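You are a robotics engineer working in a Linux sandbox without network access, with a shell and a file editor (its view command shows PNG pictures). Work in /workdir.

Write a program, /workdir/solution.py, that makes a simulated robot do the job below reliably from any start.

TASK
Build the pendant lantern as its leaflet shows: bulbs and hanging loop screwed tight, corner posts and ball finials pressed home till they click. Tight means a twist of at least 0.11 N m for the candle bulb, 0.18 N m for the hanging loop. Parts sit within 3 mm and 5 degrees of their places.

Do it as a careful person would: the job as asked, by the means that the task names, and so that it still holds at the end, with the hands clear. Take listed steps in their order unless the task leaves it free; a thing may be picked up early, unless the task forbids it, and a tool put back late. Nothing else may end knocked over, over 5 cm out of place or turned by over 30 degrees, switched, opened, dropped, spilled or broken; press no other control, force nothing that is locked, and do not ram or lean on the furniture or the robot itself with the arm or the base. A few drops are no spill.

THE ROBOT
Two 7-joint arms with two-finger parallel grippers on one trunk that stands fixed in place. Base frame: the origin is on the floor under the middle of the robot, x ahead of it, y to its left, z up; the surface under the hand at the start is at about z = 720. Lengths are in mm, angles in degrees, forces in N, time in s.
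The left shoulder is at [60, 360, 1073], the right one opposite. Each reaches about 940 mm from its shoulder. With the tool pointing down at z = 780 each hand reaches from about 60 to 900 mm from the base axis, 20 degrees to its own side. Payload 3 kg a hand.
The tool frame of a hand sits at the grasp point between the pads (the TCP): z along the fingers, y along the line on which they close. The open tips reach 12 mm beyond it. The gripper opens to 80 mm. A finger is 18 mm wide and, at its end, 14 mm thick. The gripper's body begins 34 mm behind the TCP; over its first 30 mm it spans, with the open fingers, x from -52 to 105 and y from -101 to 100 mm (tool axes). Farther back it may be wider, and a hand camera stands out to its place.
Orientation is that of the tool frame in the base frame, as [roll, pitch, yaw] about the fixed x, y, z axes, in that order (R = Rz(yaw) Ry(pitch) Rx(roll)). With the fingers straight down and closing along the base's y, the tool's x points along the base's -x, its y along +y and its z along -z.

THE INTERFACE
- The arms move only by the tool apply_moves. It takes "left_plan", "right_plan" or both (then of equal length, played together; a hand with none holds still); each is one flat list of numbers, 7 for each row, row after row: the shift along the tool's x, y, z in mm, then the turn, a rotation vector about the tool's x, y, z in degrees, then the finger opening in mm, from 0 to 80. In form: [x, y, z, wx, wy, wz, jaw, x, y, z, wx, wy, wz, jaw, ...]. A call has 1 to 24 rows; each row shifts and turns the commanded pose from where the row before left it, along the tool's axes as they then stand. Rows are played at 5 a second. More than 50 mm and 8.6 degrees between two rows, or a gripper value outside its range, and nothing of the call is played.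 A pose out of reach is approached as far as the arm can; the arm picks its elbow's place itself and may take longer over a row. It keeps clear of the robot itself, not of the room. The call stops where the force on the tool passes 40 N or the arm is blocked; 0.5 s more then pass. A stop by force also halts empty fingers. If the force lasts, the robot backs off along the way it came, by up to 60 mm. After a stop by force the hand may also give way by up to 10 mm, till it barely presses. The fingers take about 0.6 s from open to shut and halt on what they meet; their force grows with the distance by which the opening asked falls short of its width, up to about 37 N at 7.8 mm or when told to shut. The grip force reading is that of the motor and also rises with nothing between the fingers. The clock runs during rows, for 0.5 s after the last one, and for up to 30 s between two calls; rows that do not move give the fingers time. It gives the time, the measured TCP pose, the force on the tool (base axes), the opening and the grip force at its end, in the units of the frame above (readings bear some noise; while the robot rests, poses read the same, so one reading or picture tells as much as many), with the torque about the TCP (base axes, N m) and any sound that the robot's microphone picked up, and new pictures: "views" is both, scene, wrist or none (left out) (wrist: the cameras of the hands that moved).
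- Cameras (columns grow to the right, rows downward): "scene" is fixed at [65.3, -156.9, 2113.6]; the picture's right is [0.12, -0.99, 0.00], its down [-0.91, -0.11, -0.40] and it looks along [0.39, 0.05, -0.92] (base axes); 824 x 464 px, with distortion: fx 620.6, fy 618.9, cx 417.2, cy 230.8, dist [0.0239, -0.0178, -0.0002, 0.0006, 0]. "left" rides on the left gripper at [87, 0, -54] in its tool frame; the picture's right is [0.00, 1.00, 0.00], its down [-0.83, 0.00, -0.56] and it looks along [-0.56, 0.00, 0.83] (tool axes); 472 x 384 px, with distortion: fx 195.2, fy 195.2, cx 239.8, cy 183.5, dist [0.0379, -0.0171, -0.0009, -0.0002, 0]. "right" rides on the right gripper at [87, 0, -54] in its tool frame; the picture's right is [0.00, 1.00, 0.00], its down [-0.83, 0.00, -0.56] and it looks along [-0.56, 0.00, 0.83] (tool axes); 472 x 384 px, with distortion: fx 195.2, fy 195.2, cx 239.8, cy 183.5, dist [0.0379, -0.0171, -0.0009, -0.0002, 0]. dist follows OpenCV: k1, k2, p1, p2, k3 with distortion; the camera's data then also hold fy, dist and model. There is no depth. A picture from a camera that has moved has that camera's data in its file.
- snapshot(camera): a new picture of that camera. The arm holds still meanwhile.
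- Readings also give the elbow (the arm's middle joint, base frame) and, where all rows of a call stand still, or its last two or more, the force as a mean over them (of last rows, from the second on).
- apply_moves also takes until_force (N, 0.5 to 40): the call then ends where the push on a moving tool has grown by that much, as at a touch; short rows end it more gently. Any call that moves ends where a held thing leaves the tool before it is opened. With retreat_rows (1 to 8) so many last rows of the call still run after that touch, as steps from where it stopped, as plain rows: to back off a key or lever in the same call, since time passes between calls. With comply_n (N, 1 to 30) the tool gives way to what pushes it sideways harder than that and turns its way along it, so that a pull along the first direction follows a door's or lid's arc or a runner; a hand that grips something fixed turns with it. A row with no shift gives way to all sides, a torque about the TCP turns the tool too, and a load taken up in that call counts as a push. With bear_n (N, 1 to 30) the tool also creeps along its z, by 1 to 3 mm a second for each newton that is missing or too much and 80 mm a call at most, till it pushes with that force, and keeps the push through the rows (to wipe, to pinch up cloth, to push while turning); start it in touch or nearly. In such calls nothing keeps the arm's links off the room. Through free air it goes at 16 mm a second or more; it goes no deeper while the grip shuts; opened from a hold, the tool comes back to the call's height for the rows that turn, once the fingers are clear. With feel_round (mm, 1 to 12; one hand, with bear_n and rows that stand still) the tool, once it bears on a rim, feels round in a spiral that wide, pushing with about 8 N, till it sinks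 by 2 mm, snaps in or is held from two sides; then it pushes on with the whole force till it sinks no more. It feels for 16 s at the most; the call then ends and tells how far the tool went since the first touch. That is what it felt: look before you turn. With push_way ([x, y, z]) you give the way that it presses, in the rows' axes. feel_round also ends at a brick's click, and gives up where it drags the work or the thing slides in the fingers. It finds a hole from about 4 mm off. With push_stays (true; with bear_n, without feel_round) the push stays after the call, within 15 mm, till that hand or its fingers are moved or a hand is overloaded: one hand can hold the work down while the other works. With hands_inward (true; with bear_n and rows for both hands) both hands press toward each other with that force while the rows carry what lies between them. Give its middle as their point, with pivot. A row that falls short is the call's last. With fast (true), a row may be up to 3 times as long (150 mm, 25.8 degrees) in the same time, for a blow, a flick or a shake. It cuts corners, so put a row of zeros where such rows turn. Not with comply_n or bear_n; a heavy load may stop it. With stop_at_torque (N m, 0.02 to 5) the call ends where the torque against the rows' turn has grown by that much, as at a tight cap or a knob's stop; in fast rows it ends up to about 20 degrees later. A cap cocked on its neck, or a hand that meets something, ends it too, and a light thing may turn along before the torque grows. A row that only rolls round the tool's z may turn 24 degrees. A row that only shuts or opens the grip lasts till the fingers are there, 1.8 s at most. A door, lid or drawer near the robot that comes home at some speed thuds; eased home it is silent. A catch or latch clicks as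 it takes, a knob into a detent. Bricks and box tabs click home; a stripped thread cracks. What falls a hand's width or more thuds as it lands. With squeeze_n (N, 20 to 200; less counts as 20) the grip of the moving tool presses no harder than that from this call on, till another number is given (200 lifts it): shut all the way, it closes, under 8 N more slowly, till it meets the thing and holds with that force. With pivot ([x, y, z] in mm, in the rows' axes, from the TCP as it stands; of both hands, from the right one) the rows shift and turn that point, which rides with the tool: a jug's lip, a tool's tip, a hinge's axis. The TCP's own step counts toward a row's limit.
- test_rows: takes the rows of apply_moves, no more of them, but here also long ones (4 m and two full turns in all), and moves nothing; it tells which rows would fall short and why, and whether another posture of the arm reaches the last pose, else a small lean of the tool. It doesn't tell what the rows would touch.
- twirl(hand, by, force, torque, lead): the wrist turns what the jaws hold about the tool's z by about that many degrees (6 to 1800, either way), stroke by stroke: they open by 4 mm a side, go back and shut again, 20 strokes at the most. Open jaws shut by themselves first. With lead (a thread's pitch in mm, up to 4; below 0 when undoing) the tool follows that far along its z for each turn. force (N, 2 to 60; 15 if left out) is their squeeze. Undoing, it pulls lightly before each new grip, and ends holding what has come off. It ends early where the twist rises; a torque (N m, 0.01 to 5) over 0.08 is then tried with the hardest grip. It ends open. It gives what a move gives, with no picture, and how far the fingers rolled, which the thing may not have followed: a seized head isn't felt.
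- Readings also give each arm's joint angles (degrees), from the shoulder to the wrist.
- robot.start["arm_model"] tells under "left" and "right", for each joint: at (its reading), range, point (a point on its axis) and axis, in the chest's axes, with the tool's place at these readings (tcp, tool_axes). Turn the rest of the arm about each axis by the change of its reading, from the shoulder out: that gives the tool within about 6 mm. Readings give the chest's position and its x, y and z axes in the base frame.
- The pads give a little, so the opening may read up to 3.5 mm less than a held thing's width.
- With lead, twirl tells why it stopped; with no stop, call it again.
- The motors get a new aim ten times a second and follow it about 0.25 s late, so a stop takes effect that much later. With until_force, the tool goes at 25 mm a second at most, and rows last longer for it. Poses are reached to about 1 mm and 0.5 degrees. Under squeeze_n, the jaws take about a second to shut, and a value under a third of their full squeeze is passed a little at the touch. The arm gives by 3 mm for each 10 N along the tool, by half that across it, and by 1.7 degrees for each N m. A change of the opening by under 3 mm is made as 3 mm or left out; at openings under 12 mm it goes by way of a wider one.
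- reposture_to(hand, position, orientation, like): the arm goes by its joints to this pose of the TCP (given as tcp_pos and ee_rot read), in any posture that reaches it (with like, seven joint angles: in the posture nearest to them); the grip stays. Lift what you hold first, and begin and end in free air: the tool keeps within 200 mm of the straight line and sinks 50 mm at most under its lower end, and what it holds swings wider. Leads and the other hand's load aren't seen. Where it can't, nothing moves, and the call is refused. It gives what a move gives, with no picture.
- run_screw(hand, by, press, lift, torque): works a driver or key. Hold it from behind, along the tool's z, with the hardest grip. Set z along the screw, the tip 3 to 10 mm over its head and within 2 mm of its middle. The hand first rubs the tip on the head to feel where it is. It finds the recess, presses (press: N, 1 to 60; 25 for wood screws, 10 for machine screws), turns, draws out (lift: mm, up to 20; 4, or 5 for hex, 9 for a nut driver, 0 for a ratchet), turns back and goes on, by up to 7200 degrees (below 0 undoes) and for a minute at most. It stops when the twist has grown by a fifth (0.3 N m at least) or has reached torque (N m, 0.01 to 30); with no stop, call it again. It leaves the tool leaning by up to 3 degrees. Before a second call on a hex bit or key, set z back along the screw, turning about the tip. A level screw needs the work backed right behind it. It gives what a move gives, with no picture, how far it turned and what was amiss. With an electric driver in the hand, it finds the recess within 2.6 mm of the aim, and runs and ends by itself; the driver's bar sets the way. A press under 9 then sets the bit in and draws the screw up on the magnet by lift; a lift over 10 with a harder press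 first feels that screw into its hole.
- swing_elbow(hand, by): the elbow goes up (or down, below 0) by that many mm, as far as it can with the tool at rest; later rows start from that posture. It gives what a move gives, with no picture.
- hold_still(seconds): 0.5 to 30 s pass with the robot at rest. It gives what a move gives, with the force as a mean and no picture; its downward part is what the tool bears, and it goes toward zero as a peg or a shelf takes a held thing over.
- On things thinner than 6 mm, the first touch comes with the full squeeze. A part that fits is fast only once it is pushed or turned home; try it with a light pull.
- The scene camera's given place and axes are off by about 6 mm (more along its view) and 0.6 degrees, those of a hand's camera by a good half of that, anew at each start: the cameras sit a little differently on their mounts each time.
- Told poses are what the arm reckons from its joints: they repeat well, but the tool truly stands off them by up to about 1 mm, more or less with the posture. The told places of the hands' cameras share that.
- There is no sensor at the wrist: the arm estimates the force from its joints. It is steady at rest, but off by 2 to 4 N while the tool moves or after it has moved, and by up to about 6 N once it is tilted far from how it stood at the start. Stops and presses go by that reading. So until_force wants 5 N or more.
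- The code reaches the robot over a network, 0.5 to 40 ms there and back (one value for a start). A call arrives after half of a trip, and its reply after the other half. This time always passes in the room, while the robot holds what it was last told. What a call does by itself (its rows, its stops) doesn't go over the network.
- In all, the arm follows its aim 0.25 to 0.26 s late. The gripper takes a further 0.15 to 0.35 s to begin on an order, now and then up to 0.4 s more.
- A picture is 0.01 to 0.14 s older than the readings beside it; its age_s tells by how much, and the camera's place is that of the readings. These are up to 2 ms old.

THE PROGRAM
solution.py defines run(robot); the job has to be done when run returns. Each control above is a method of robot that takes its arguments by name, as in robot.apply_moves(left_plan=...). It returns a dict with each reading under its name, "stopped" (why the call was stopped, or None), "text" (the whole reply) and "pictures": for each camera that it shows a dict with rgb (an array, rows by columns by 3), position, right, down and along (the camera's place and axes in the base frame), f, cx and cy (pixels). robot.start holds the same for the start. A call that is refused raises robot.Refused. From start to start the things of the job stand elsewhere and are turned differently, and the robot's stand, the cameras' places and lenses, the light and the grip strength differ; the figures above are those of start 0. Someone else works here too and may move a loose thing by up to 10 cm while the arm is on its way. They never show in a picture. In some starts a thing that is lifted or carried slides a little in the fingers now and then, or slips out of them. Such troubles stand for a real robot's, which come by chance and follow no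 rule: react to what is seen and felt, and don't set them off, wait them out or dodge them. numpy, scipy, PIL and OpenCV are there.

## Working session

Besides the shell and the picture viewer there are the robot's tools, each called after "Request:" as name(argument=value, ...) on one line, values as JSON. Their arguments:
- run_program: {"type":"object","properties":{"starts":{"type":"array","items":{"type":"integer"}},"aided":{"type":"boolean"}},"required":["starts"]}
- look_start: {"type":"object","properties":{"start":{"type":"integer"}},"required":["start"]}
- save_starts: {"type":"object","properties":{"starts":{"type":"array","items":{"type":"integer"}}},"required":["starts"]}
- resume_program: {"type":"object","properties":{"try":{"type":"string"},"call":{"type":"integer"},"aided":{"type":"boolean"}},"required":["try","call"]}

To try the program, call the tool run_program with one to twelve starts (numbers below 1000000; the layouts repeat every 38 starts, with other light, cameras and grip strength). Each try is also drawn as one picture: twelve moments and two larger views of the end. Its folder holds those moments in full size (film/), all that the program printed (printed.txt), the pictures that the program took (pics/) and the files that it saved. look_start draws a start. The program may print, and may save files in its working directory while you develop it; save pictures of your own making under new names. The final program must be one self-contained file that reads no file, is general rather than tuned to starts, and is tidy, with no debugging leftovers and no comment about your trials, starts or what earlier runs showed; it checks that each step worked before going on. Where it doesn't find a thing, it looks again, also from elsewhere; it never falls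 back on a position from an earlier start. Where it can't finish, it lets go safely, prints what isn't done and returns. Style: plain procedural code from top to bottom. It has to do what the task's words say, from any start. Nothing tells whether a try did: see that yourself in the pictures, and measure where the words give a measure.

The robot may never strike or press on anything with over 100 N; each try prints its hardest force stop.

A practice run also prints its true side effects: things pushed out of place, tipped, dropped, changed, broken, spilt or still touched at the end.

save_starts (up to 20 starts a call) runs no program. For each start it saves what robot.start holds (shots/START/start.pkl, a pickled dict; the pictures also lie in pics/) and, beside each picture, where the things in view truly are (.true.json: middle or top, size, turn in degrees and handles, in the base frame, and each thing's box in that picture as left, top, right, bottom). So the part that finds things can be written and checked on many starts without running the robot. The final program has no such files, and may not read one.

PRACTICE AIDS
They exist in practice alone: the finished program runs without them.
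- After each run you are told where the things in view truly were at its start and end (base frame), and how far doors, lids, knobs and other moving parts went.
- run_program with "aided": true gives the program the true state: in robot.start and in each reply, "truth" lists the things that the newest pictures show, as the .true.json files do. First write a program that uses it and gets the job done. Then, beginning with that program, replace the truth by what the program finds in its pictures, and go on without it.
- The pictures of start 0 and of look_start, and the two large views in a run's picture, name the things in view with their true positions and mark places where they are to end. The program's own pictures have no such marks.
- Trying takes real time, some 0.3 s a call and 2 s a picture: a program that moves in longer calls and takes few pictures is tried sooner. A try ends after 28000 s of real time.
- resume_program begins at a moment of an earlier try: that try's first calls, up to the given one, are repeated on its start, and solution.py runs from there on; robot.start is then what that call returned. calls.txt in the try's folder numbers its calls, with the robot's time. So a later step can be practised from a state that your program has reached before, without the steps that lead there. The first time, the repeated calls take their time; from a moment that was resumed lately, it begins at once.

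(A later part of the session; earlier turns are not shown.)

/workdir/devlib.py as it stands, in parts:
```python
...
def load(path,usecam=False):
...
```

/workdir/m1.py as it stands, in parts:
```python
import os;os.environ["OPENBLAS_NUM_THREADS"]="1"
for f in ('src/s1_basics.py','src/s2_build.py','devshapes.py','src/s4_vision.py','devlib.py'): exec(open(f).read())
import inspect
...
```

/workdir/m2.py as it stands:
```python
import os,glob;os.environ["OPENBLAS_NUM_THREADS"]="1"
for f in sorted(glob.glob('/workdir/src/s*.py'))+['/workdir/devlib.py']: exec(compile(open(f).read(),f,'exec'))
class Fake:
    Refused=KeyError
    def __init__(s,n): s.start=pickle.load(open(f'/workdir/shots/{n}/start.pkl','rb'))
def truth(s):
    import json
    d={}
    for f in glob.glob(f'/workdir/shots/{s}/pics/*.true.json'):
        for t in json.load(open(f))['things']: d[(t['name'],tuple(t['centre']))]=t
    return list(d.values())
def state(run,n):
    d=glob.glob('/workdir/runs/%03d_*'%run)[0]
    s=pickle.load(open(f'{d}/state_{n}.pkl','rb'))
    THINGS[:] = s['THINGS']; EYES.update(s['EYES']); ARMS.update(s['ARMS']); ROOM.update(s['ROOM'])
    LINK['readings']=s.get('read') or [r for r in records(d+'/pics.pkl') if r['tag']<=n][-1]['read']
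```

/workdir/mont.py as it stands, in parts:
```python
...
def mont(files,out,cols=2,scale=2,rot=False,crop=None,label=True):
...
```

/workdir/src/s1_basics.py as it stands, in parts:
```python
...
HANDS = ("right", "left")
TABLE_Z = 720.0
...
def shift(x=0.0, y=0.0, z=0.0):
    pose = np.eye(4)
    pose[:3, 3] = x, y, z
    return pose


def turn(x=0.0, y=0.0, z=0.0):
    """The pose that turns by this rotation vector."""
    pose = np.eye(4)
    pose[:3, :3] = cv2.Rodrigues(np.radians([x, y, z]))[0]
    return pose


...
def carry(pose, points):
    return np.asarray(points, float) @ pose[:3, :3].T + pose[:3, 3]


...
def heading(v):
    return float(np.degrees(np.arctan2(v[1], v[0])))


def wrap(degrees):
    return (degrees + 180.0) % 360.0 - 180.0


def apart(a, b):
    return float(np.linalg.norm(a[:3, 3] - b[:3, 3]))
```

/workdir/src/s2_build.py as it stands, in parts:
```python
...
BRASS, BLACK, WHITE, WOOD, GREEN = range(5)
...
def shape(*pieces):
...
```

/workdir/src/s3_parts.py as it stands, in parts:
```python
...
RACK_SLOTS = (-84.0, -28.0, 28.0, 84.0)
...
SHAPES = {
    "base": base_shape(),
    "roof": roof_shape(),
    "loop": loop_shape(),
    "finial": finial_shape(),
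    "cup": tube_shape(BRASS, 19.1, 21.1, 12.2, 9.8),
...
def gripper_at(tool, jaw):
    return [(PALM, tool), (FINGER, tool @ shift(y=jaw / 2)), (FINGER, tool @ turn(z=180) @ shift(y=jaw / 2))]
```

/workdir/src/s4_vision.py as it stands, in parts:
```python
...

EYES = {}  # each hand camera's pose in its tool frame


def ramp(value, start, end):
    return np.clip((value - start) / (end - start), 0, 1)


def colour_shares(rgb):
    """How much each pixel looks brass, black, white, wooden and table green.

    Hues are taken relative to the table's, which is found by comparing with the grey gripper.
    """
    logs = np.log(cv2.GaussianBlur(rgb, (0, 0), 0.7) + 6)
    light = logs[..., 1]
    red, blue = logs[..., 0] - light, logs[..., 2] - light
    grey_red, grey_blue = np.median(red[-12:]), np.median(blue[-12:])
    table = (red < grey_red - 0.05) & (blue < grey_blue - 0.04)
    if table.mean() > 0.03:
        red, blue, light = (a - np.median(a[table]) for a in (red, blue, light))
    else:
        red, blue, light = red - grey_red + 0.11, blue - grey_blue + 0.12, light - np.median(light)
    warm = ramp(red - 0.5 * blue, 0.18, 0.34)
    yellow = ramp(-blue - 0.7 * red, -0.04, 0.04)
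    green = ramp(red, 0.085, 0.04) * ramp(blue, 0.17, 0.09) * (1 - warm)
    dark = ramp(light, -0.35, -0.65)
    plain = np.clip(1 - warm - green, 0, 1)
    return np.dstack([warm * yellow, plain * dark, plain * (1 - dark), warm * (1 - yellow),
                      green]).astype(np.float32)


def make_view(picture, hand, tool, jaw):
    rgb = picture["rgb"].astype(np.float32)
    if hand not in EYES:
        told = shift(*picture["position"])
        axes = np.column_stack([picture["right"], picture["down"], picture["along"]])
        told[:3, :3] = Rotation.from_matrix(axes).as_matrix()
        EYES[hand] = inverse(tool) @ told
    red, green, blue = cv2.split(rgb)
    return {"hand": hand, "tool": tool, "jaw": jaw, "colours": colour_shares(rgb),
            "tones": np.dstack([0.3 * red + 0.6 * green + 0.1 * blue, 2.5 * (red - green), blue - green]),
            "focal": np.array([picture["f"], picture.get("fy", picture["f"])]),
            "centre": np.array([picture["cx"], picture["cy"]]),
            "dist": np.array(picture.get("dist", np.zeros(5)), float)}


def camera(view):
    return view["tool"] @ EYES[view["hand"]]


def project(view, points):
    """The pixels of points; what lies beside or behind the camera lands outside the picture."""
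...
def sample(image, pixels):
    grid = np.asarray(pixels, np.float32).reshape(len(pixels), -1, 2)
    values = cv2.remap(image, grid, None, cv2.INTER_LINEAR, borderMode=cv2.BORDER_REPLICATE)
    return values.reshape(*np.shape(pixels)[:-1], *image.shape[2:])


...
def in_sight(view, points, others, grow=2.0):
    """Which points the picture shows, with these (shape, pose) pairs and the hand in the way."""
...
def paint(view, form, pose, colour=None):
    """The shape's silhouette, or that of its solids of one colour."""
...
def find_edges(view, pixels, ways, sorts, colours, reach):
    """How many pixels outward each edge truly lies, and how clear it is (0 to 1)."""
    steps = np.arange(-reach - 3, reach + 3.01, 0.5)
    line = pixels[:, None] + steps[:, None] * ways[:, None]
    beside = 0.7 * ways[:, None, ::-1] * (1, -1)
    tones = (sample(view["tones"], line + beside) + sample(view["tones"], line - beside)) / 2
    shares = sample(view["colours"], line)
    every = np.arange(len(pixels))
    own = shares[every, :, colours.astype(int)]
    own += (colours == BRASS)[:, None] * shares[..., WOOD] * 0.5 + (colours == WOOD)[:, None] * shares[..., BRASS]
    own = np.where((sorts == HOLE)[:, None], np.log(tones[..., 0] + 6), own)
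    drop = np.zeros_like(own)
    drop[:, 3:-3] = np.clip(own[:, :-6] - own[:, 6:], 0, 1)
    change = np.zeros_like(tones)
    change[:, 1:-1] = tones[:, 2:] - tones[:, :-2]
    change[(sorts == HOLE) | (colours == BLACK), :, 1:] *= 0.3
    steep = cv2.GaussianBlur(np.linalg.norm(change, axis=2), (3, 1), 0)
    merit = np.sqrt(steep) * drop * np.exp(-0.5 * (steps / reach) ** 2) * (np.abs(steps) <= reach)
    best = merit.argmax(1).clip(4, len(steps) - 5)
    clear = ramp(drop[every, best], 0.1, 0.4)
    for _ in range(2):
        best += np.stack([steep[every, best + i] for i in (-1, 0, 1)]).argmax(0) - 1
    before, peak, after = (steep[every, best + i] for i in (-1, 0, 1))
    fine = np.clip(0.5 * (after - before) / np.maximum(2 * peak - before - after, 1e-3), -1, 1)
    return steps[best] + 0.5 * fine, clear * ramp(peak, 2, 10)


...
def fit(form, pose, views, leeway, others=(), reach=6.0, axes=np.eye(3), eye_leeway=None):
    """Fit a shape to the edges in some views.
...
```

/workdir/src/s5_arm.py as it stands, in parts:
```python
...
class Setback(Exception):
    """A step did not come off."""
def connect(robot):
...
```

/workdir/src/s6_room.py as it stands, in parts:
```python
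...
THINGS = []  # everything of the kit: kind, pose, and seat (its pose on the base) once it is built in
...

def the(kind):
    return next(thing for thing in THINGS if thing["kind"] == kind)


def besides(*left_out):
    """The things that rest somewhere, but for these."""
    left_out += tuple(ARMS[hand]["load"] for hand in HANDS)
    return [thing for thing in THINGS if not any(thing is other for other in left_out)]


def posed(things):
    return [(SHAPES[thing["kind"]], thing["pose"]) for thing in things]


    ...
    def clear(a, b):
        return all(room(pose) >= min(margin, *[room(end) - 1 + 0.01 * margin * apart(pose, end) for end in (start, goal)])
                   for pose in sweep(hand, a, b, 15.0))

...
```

View /workdir/v/a.png

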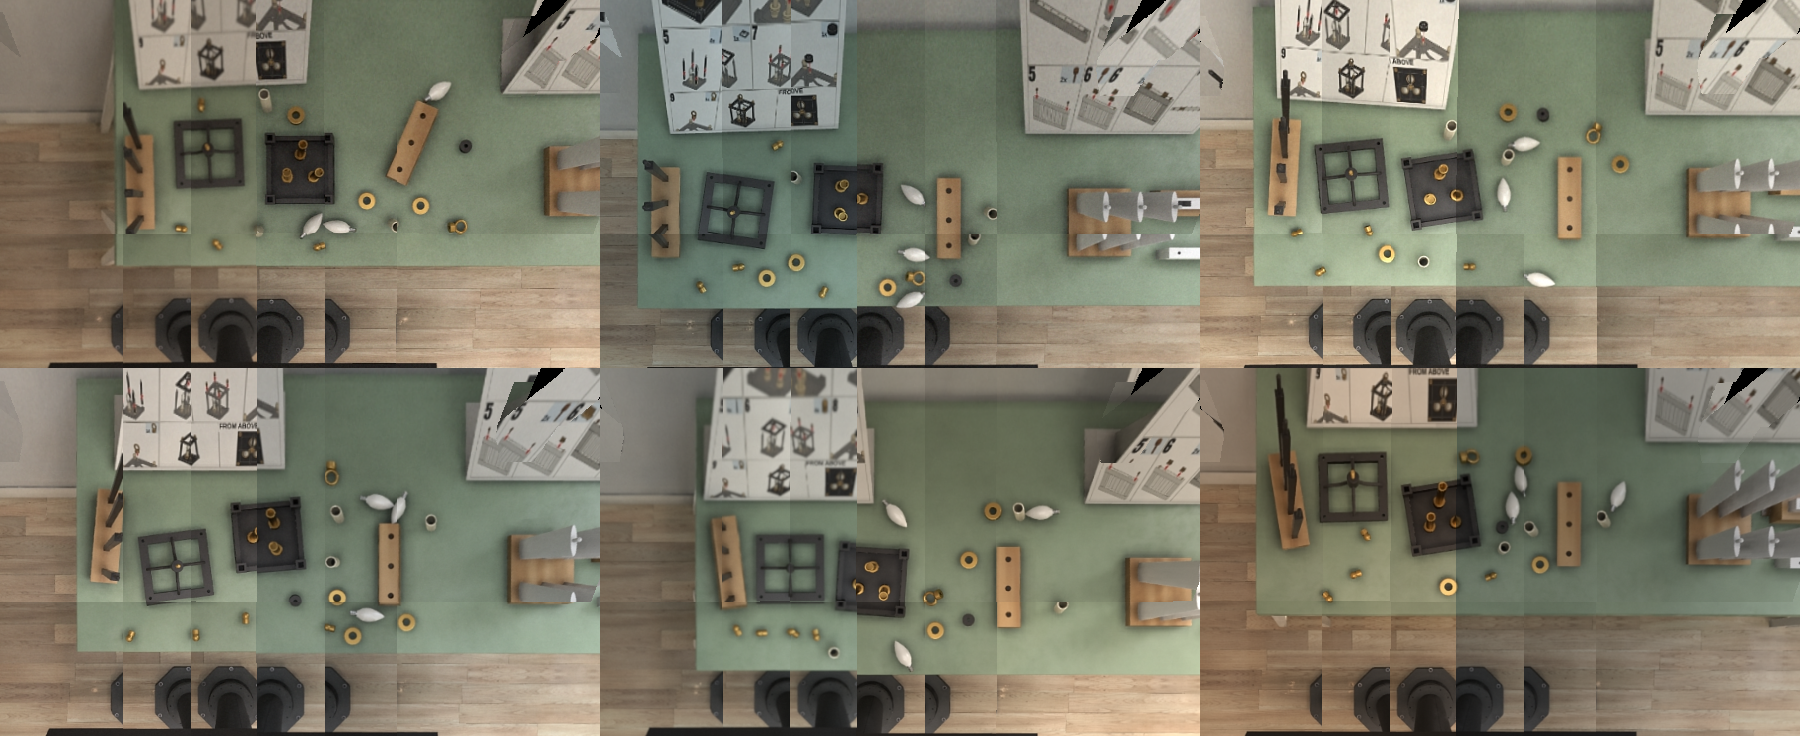

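```bash
cd /workdir && cat > t.py <<'EOF'
exec(open('m2.py').read())
ims=[]
PAL=np.array([(0,200,255),(0,0,0),(255,255,255),(60,90,170),(80,160,80)],np.float32)
for d,ii in [('023_start0',(3,6)),('023_start1',(3,7)),('023_start5',(2,8)),('023_start8',(4,9)),('023_start9',(5,10)),('023_start10',(1,11))]:
    EYES.clear()
    V=load(f'runs/{d}/pics.pkl')
    for v in V:
        logs=np.log(cv2.GaussianBlur(v['rgb'].astype(np.float32),(0,0),.7)+6);g=v['colours'][...,GREEN]>.8
        print(d,v['hand'][0],'table',np.median(logs[g][:,[0,2]]-logs[g][:,1:2],axis=0).round(3),np.median(logs[g][:,1]).round(2),'palm',np.median((logs[-12:,:,[0,2]]-logs[-12:,:,1:2]).reshape(-1,2),axis=0),'share %.2f'%g.mean()) if v['tag'] in (V[0]['tag'],V[5]['tag'],V[6]['tag'],V[11]['tag']) else 0
    for i in ii:
        v=V[i];ims+=[(v['colours']@PAL).astype(np.uint8)]
mont(ims,'v/a.png',cols=4,scale=1)
EOF
python3 t.py
```

```text
023_start0 r table [-0.08 -0.19] 5.01 palm [ 0.04 -0.04] share 0.29
023_start0 r table [-0.07 -0.19] 4.79 palm [ 0.05 -0.05] share 0.51
023_start0 l table [-0.05 -0.21] 4.89 palm [ 0.07 -0.06] share 0.24
023_start0 l table [-0.04 -0.2 ] 4.89 palm [ 0.07 -0.06] share 0.20
023_start1 r table [-0.1  -0.16] 4.94 palm [ 0.02 -0.03] share 0.39
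023_start1 r table [-0.1  -0.17] 4.74 palm [ 0.02 -0.03] share 0.48
023_start1 l table [-0.17 -0.11] 4.91 palm [-0.06  0.03] share 0.38
023_start1 l table [-0.17 -0.11] 4.86 palm [-0.07  0.03] share 0.25
023_start5 r table [-0.08 -0.19] 4.95 palm [ 0.03 -0.04] share 0.35
023_start5 r table [-0.09 -0.19] 5.0 palm [ 0.03 -0.05] share 0.52
023_start5 l table [-0.08 -0.18] 5.23 palm [ 0.03 -0.08] share 0.36
023_start5 l table [-0.08 -0.17] 5.21 palm [ 0.03 -0.07] share 0.27
023_start8 r table [-0.06 -0.21] 5.06 palm [ 0.06 -0.06] share 0.38
023_start8 r table [-0.06 -0.21] 4.84 palm [ 0.06 -0.07] share 0.44
023_start8 l table [-0.11 -0.16] 5.0 palm [-0.   -0.01] share 0.30
023_start8 l table [-0.11 -0.15] 4.86 palm [-0.01 -0.01] share 0.16
023_start9 r table [-0.1  -0.16] 4.79 palm [ 0.02 -0.02] share 0.29
023_start9 r table [-0.1  -0.17] 4.74 palm [ 0.03 -0.04] share 0.51
023_start9 l table [-0.01 -0.24] 4.87 palm [ 0.11 -0.11] share 0.28
023_start9 l table [-0.   -0.23] 4.9 palm [ 0.11 -0.11] share 0.28
023_start10 r table [-0.03 -0.21] 5.05 palm [ 0.08 -0.06] share 0.30
023_start10 r table [-0.03 -0.2 ] 4.87 palm [ 0.09 -0.07] share 0.55
023_start10 l table [-0.06 -0.19] 5.03 palm [ 0.05 -0.05] share 0.28
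023_start10 l table [-0.05 -0.19] 4.95 palm [ 0.05 -0.05] share 0.29
```

View /workdir/v/a.png

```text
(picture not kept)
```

```bash
cd /workdir && cat > t.py <<'EOF'
exec(open('m2.py').read())
V=load('runs/023_start5/pics.pkl');v=V[8]
print(v['rgb'][10,172:206:2].tolist())
ims=[cv2.resize(np.ascontiguousarray(v['rgb'][0:96,130:248,::-1]),None,fx=4,fy=4,interpolation=cv2.INTER_CUBIC)]
for d,ii in [('023_start5',(2,5,7)),('023_start8',(1,2,5,11))]:
    EYES.clear();V=load(f'runs/{d}/pics.pkl')
    ims+=[np.ascontiguousarray(V[i]['rgb'][::-1,::-1,::-1]) for i in ii]
mont(ims,'v/a.png',cols=4,scale=1)
EOF
python3 t.py
```

```text
[[161, 170, 147], [163, 166, 140], [211, 196, 141], [255, 255, 196], [255, 255, 195], [255, 252, 196], [194, 180, 127], [69, 50, 10], [78, 59, 22], [75, 54, 17], [91, 71, 26], [255, 255, 207], [252, 253, 200], [251, 253, 197], [255, 255, 192], [175, 169, 121], [138, 145, 117]]
```

View /workdir/v/a.png

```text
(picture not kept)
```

View /workdir/runs/023_start8/film.png

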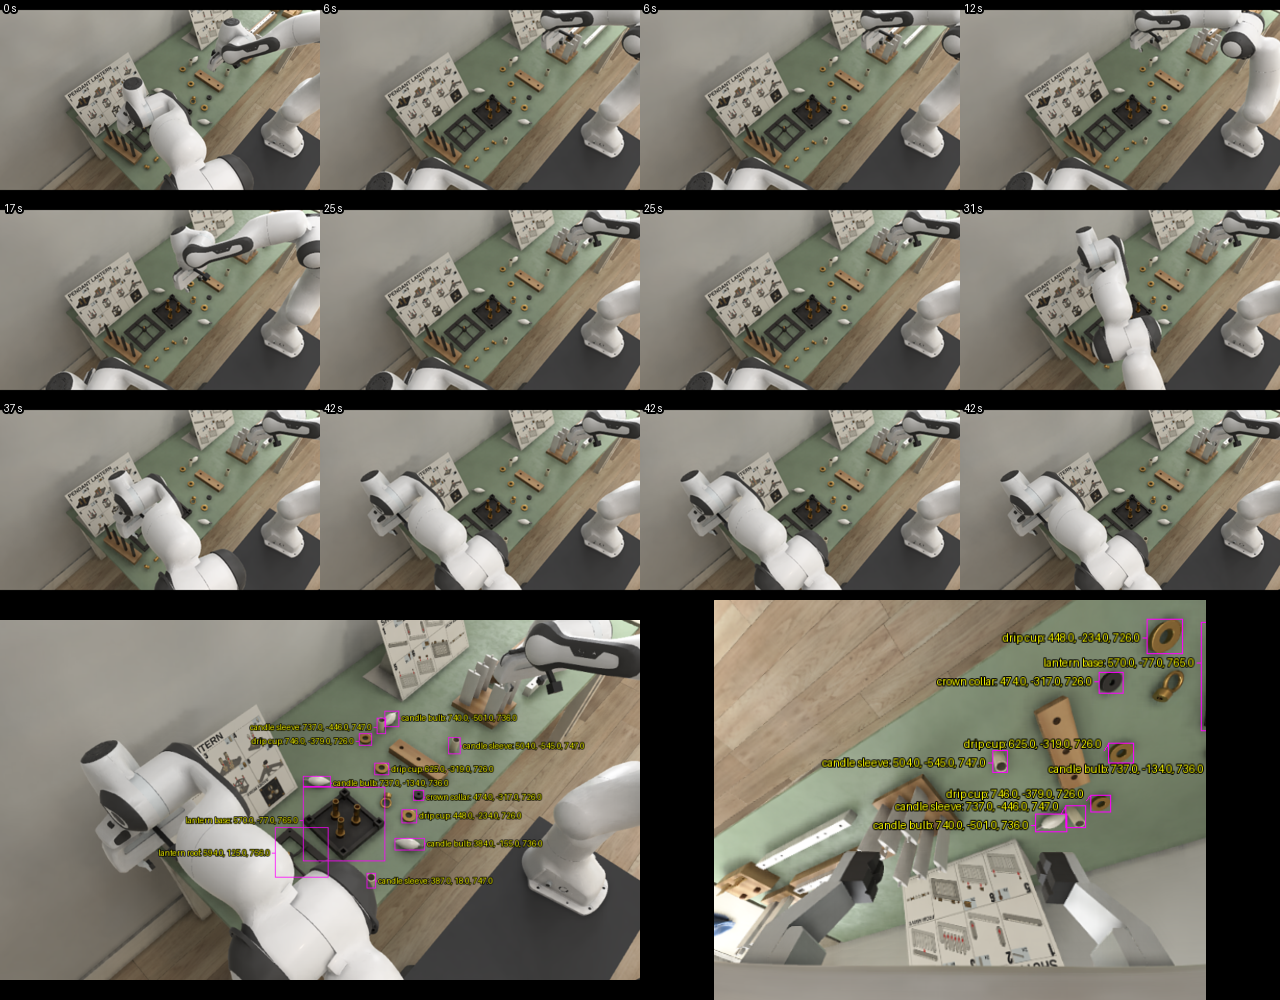

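```bash
cd /workdir && python3 - <<'EOF'
import re
s=open('src/s4_vision.py').read()
a=s.index('def colour_shares');b=s.index('def make_view')
s=s[:a]+'''def colour_shares(rgb, hand):
    """How much each pixel looks brass, black, white, wooden and table green.

    Hues are taken relative to the table's, which a camera's first picture gives beside the grey gripper.
    """
    smooth = cv2.GaussianBlur(rgb, (0, 0), 0.7)
    logs = np.log(smooth + 6)
    hues, light = logs[..., ::2] - logs[..., 1:2], logs[..., 1]
    if hand not in TINTS:
        grey = np.median(hues[-12:], axis=(0, 1))
        table = (hues < grey - (0.05, 0.04)).all(2)
        TINTS[hand] = np.median(hues[table], axis=0) if table.mean() > 0.03 else grey - (0.11, 0.14)
    red, blue = cv2.split(hues - TINTS[hand])
    glare = ramp(smooth[..., 1], 215, 240) * ramp(blue, 0.03, -0.03)
    warm = np.maximum(ramp(red - 0.5 * blue, 0.18, 0.34), glare)
    yellow = np.maximum(ramp(-blue - 0.7 * red, -0.04, 0.04), glare)
    green = ramp(red, 0.085, 0.04) * ramp(blue, 0.17, 0.09) * (1 - warm)
    table = green > 0.8
    dark = ramp(light - np.median(light[table] if table.mean() > 0.03 else light), -0.35, -0.65)
    plain = np.clip(1 - warm - green, 0, 1)
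    return np.dstack([warm * yellow, plain * dark, plain * (1 - dark), warm * (1 - yellow),
                      green]).astype(np.float32)


'''+s[b:]
s=s.replace('colour_shares(rgb),','colour_shares(rgb, hand),')
s=s.replace("EYES = {}  # each hand camera's pose in its tool frame\n","EYES = {}  # each hand camera's pose in its tool frame\nTINTS = {}  # the table's hue in each hand camera\n")
open('src/s4_vision.py','w').write(s)
EOF
cat > src/s7_find.py <<'EOF'


# ---------------------------------------------------------------- finding things

KIT = {"base": 1, "roof": 1, "block": 1, "rack": 1, "post": 4, "bulb": 3, "sleeve": 3, "cup": 3, "loop": 1,
       "collar": 1, "finial": 4}
LYING = {"bulb": (20.6, 97), "finial": (8, 88), "loop": (14.8, 103.6), "sleeve": (12, 90), "post": (6, 90)}  # foot height, tilt
CELL = 2.0


def lies(pose):
    return abs(pose[2, 2]) < 0.7


def ways_to_rest(kind):
    """The poses in which a thing can rest on the table, its middle over the origin."""
    poses = [shift(z=LYING[kind][0]) @ turn(y=LYING[kind][1]) @ turn(z=90)] if kind in LYING else []
    poses += [np.eye(4)] if kind not in ("bulb", "post") else []
    return [shift(*-carry(pose, SHAPES[kind]["middle"])[:2], TABLE_Z) @ pose for pose in poses]


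def core(kind):
    """Points well inside a thing."""
    middles = [(solid["corners"], solid["corners"].mean(0)) for solid in SHAPES[kind]["solids"]]
    points = np.vstack([middle + share * (corners - middle) for corners, middle in middles for share in (0.4, 0.7)])
    return points[::len(points) // 150 + 1]


def table_grid(cell, z):
    x, y = np.meshgrid(np.arange(160, 1150, cell), np.arange(-850, 700, cell), indexing="ij")
    return np.dstack([x, y, np.full_like(x, z)])


def covered(view, shapes, grow):
    """The pixels that these (shape, pose) pairs cover."""
    mask = np.zeros(view["colours"].shape[:2], np.uint8)
    for form, pose in shapes:
        mask |= paint(view, form, pose)
    return cv2.dilate(mask, cv2.getStructuringElement(cv2.MORPH_ELLIPSE, (2 * grow + 1,) * 2))


def ballots(view):
    """For each pixel beside the hand: its colour shares, or a sixth share where a known thing shows."""
    known = covered(view, posed(besides()), 2)[..., None]
    hand = covered(view, gripper_at(view["tool"], view["jaw"]), 8)[..., None]
    shares = np.dstack([view["colours"] * (1 - known), known]) * (1 - hand)
    return np.pad(shares[2:-2, 2:-2], ((2, 2), (2, 2), (0, 0)))


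def likely_poses(kind, views, papers):
    """Where the pictures show an unclaimed patch like this thing: groups of poses, the best place first."""
    form, found = SHAPES[kind], []
    body = max(form["solids"], key=lambda solid: np.ptp(solid["corners"], axis=0).prod())
    half = int(form["radius"] / CELL) + 8
    for rest in ways_to_rest(kind):
        grid = table_grid(CELL, carry(rest, body["corners"])[:, 2].mean())
        coarse = [project(view, cv2.resize(grid, None, fx=0.2, fy=0.2)).astype(np.float32) for view in views]
        votes = sum(sample(np.dstack([paper[..., body["colour"]], paper[..., GREEN], paper[..., :5].sum(2)]),
                           cv2.resize(pixels, grid.shape[1::-1])) for paper, pixels in zip(papers, coarse))
        own, green, count = cv2.split(votes)
        alike = np.clip((0.7 * own + 0.3 * count - 1.3 * green) / (count + 0.1), 0, 1)
        taken = np.clip((count - 2 * green) / (count + 0.1), 0, 1)
        turns = range(0, 360, 10) if lies(rest) or len(form["solids"]) > 2 or form["radius"] > 60 else [0]
        scores = []
        for degrees in turns:
            inside = np.zeros((2 * half + 1,) * 2, np.uint8)
            for solid in form["solids"]:
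                flat = carry(turn(z=degrees) @ rest, solid["corners"])[:, 1::-1] / CELL + half
                cv2.fillConvexPoly(inside, cv2.convexHull(np.round(16 * flat).astype(np.int32)), 1, shift=4)
            around = cv2.dilate(inside, cv2.getStructuringElement(cv2.MORPH_ELLIPSE, (9, 9))) - inside
            scores.append(cv2.filter2D(alike, -1, inside / inside.sum()) - cv2.filter2D(taken, -1, around / around.sum()))
        scores = np.array(scores)
        best = scores.max(0)
        for _ in range(4):
            row, column = np.unravel_index(best.argmax(), best.shape)
            here = scores[:, row, column]
            peaks = (here >= np.roll(here, 1)) & (here >= np.roll(here, -1)) & (here > 0.9 * here.max())
            ways = {(degrees + flip) % 360 for degrees in np.array(turns)[peaks] for flip in (0, 180 * lies(rest))}
            found.append((here.max(), [shift(*grid[row, column, :2]) @ turn(z=degrees) @ rest for degrees in ways]))
            cv2.circle(best, (int(column), int(row)), half // 2, -1.0, -1)
    return [(score, poses) for score, poses in sorted(found, key=lambda pair: -pair[0]) if score > 0.2]


def best_views(kind, pose, views, others, count=3):
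    """The views that show a thing largest and most of it."""
    points = carry(pose, core(kind))
    shares = [in_sight(view, points, others).mean() for view in views]
    worth = [share ** 2 / np.linalg.norm(camera(view)[:3, 3] - points.mean(0)) for view, share in zip(views, shares)]
    return [views[i] for i in np.argsort(worth)[::-1][:count] if shares[i] > 0.3]


def fit_resting(kind, pose, views, others, off=5.0):
    """Fit a thing that rests somewhere, from a pose that may be so many mm off."""
    views = best_views(kind, pose, views, others)
    if not views:
        return pose, 0.0
    form = SHAPES[kind]
    spin = min(np.degrees(off / form["radius"]), 20)
    if lies(pose):
        leeway, axes = [off, off, 0.3, 0, 5 if kind == "bulb" else 1, spin], turn(z=heading(pose[:3, 2]))[:3, :3]
    else:
        tip = 1.5 if kind == "post" else 0
        leeway, axes = [off, off, 0, tip, tip, 3 if kind == "post" else spin], np.eye(3)
    nearest = min(np.linalg.norm(camera(view)[:3, 3] - carry(pose, form["middle"])) for view in views)
    return fit(form, pose, views, leeway, others, np.clip(1.5 * off * views[0]["focal"][0] / nearest, 3, 12), axes)


def locate(kind, views):
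    """Add one more thing of this kind to the known ones, if the views show it."""
    others, best = posed(besides()), (None, 0.0)
    groups = []
    if kind == "post":
        slots = [rack["pose"] @ shift(x, 0, 8) for rack in every("rack") for x in RACK_SLOTS]
        groups = [(1, [slot]) for slot in slots if all(apart(slot, post["pose"]) > 20 for post in every("post"))]
    for group in (groups, None):
        for score, poses in group if group is not None else likely_poses(kind, views, [ballots(view) for view in views]):
            fits = [fit_resting(kind, pose, views, others) for pose in poses]
            DEBUG.append((kind, round(float(score), 2), poses[0][:2, 3].round(), [round(a, 2) for _, a in fits]))
            best = max([best] + fits, key=lambda pair: pair[1])
            if best[1] > 0.7:
                break
        if best[1] > 0.5:
            THINGS.append({"kind": kind, "pose": best[0], "seat": None})
            return True
    return False
DEBUG = []
EOF
python3 - <<'EOF'
s=open('/workdir/src/s6_room.py').read()
s=s.replace('''def the(kind):
    return next(thing for thing in THINGS if thing["kind"] == kind)
''','''def every(kind):
    return [thing for thing in THINGS if thing["kind"] == kind]


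def the(kind):
    if not every(kind):
        raise Setback(f"the {kind} is not to be seen")
    return every(kind)[0]
''')
open('/workdir/src/s6_room.py','w').write(s)
EOF
sed -i 's/every = np.arange(len(pixels))/each = np.arange(len(pixels))/; s/\[every, /[each, /g' src/s4_vision.py
cat > t.py <<'EOF'
exec(open('m2.py').read())
import sys
NAMES={'lantern base':'base','drip cup':'cup','candle sleeve':'sleeve','lantern roof':'roof','crown collar':'collar','candle bulb':'bulb','corner post':'post','ball finial':'finial'}
for n in map(int,sys.argv[1:]):
    EYES.clear();TINTS.clear();THINGS.clear();DEBUG.clear();connect(Fake(n))
    V=load(glob.glob(f'runs/02[23]_start{n}')[0]+'/pics.pkl');t0=time.time()
    locate('base',[v for v in V if v['hand']=='right']);b=the('base')
    for h,lee in zip(HANDS,([5,5,0,0,0,2],[0]*6)):
        b['pose'],ag=fit(SHAPES['base'],b['pose'],[v for v in V if v['hand']==h],lee,reach=8,eye_leeway=[4,4,4,.5,.5,.5]);print(h,'%.2f'%ag,end=' ')
    for k,c in KIT.items():
        while len(every(k))<c and locate(k,V): pass
    print('start',n,len(THINGS),'t %.1f'%(time.time()-t0))
    print(' | '.join('%s %.2f %s'%(k[:2],s,a) for k,s,p,a in DEBUG))
    out=[]
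    for t in truth(n):
        k=NAMES.get(t['name'])
        if k and every(k):
            th=min(every(k),key=lambda x:np.linalg.norm(carry(x['pose'],SHAPES[k]['middle'])-t['centre']))
            d=carry(th['pose'],SHAPES[k]['middle'])-t['centre'];out.append('%s %.0f,%.0f'%(k[:2],d[0],d[1])+(' %.0f'%wrap(heading(th['pose'][:3,2 if lies(th['pose']) else 0])-t['yaw']) if k in('base','bulb','finial') else ''))
    print('   ERR',' | '.join(sorted(out)))
EOF
python3 t.py 0 1 2
```

```text
right 0.84 left 0.76 start 0 23 t 20.4
ba 0.77 [0.5, 0.51, 0.5, 0.82] | ro 0.67 [0.97, 0.97, 0.97, 0.97] | bl 0.40 [0.86, 0.86] | ra 0.38 [0.83, 0.83] | po 1.00 [0.83] | po 1.00 [0.93] | po 1.00 [0.83] | po 1.00 [0.86] | bu 0.81 [0.83, 0.7] | bu 0.83 [0.81, 0.72] | bu 0.75 [0.77, 0.84] | sl 0.75 [0.87] | sl 0.67 [0.06, 0.05] | sl 0.64 [0.85] | sl 0.67 [0.06, 0.05] | sl 0.63 [0.96] | cu 0.70 [0.96] | cu 0.69 [0.86] | cu 0.62 [0.99] | lo 0.65 [0.28, 0.28] | lo 0.64 [0.29, 0.29] | lo 0.64 [0.31, 0.31] | lo 0.64 [0.25, 0.25] | lo 0.57 [0.25, 0.81] | co 0.68 [1.0] | fi 0.77 [0.68, 0.89] | fi 0.77 [0.8, 0.78, 0.65, 0.68] | fi 0.75 [0.73, 0.75, 0.76, 0.79] | fi 0.73 [0.57, 0.8]
   ERR ba 5,0 -0 | bu 6,3 74 | bu 7,-1 73 | bu 7,-2 72 | co 5,1 | cu 5,0 | cu 5,1 | cu 6,1 | fi 5,-1 -100 | fi 5,0 -99 | po 5,-0 | po 5,-1 | ro 5,0 | sl 5,0 | sl 5,1 | sl 5,1
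right 0.82 left 0.81 start 1 23 t 21.7
ba 0.68 [0.4, 0.4, 0.63, 0.39] | ba 0.29 [0.44, 0.48, 0.41, 0.41] | ba 0.22 [0.14, 0.11, 0.1, 0.1] | ba 0.21 [0.34, 0.38, 0.3, 0.3] | ro 0.63 [0.97, 0.98, 0.97, 0.98] | bl 0.45 [0.98, 0.98] | ra 0.31 [0.79, 0.79] | po 1.00 [0.97] | po 1.00 [0.95] | po 1.00 [0.78] | po 1.00 [0.97] | bu 0.82 [0.83, 0.67] | bu 0.82 [0.72, 0.81] | bu 0.57 [0.67, 0.62, 0.62, 0.66] | bu 0.55 [0.32, 0.31] | bu 0.49 [0.33, 0.22, 0.28, 0.26] | bu 0.42 [0.0, 0.0] | sl 0.67 [0.95] | sl 0.62 [0.44, 0.44] | sl 0.61 [0.48, 0.5] | sl 0.58 [0.89] | sl 0.62 [0.44, 0.44] | sl 0.61 [0.48, 0.5] | sl 0.57 [0.98] | cu 0.70 [0.96] | cu 0.69 [0.95] | cu 0.69 [0.96] | lo 0.69 [0.34, 0.34] | lo 0.64 [0.28, 0.3, 0.28, 0.3] | lo 0.63 [0.42, 0.42] | lo 0.63 [0.27, 0.25, 0.27, 0.25] | lo 0.61 [0.23, 0.86] | co 0.57 [0.99] | fi 0.79 [0.71, 0.72] | fi 0.78 [0.75, 0.86] | fi 0.78 [0.69, 0.78] | fi 0.75 [0.81, 0.63, 0.64, 0.81]
   ERR ba -1,-4 -0 | bu -0,-2 74 | bu -2,-6 73 | bu -3,-2 74 | co -1,-4 | cu -2,-4 | cu -2,-5 | cu -3,-4 | fi -2,-4 -100 | fi -2,-4 -98 | po -3,-4 | po -3,-4 | ro -3,-4 | sl -1,-3 | sl -1,-4 | sl -2,-4Traceback (most recent call last):
  File "/workdir/t.py", line 7, in <module>
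    locate('base',[v for v in V if v['hand']=='right']);b=the('base')
                                                          ~~~^^^^^^^^
  File "/workdir/src/s6_room.py", line 34, in the
    raise Setback(f"the {kind} is not to be seen")
Setback: the base is not to be seen
```

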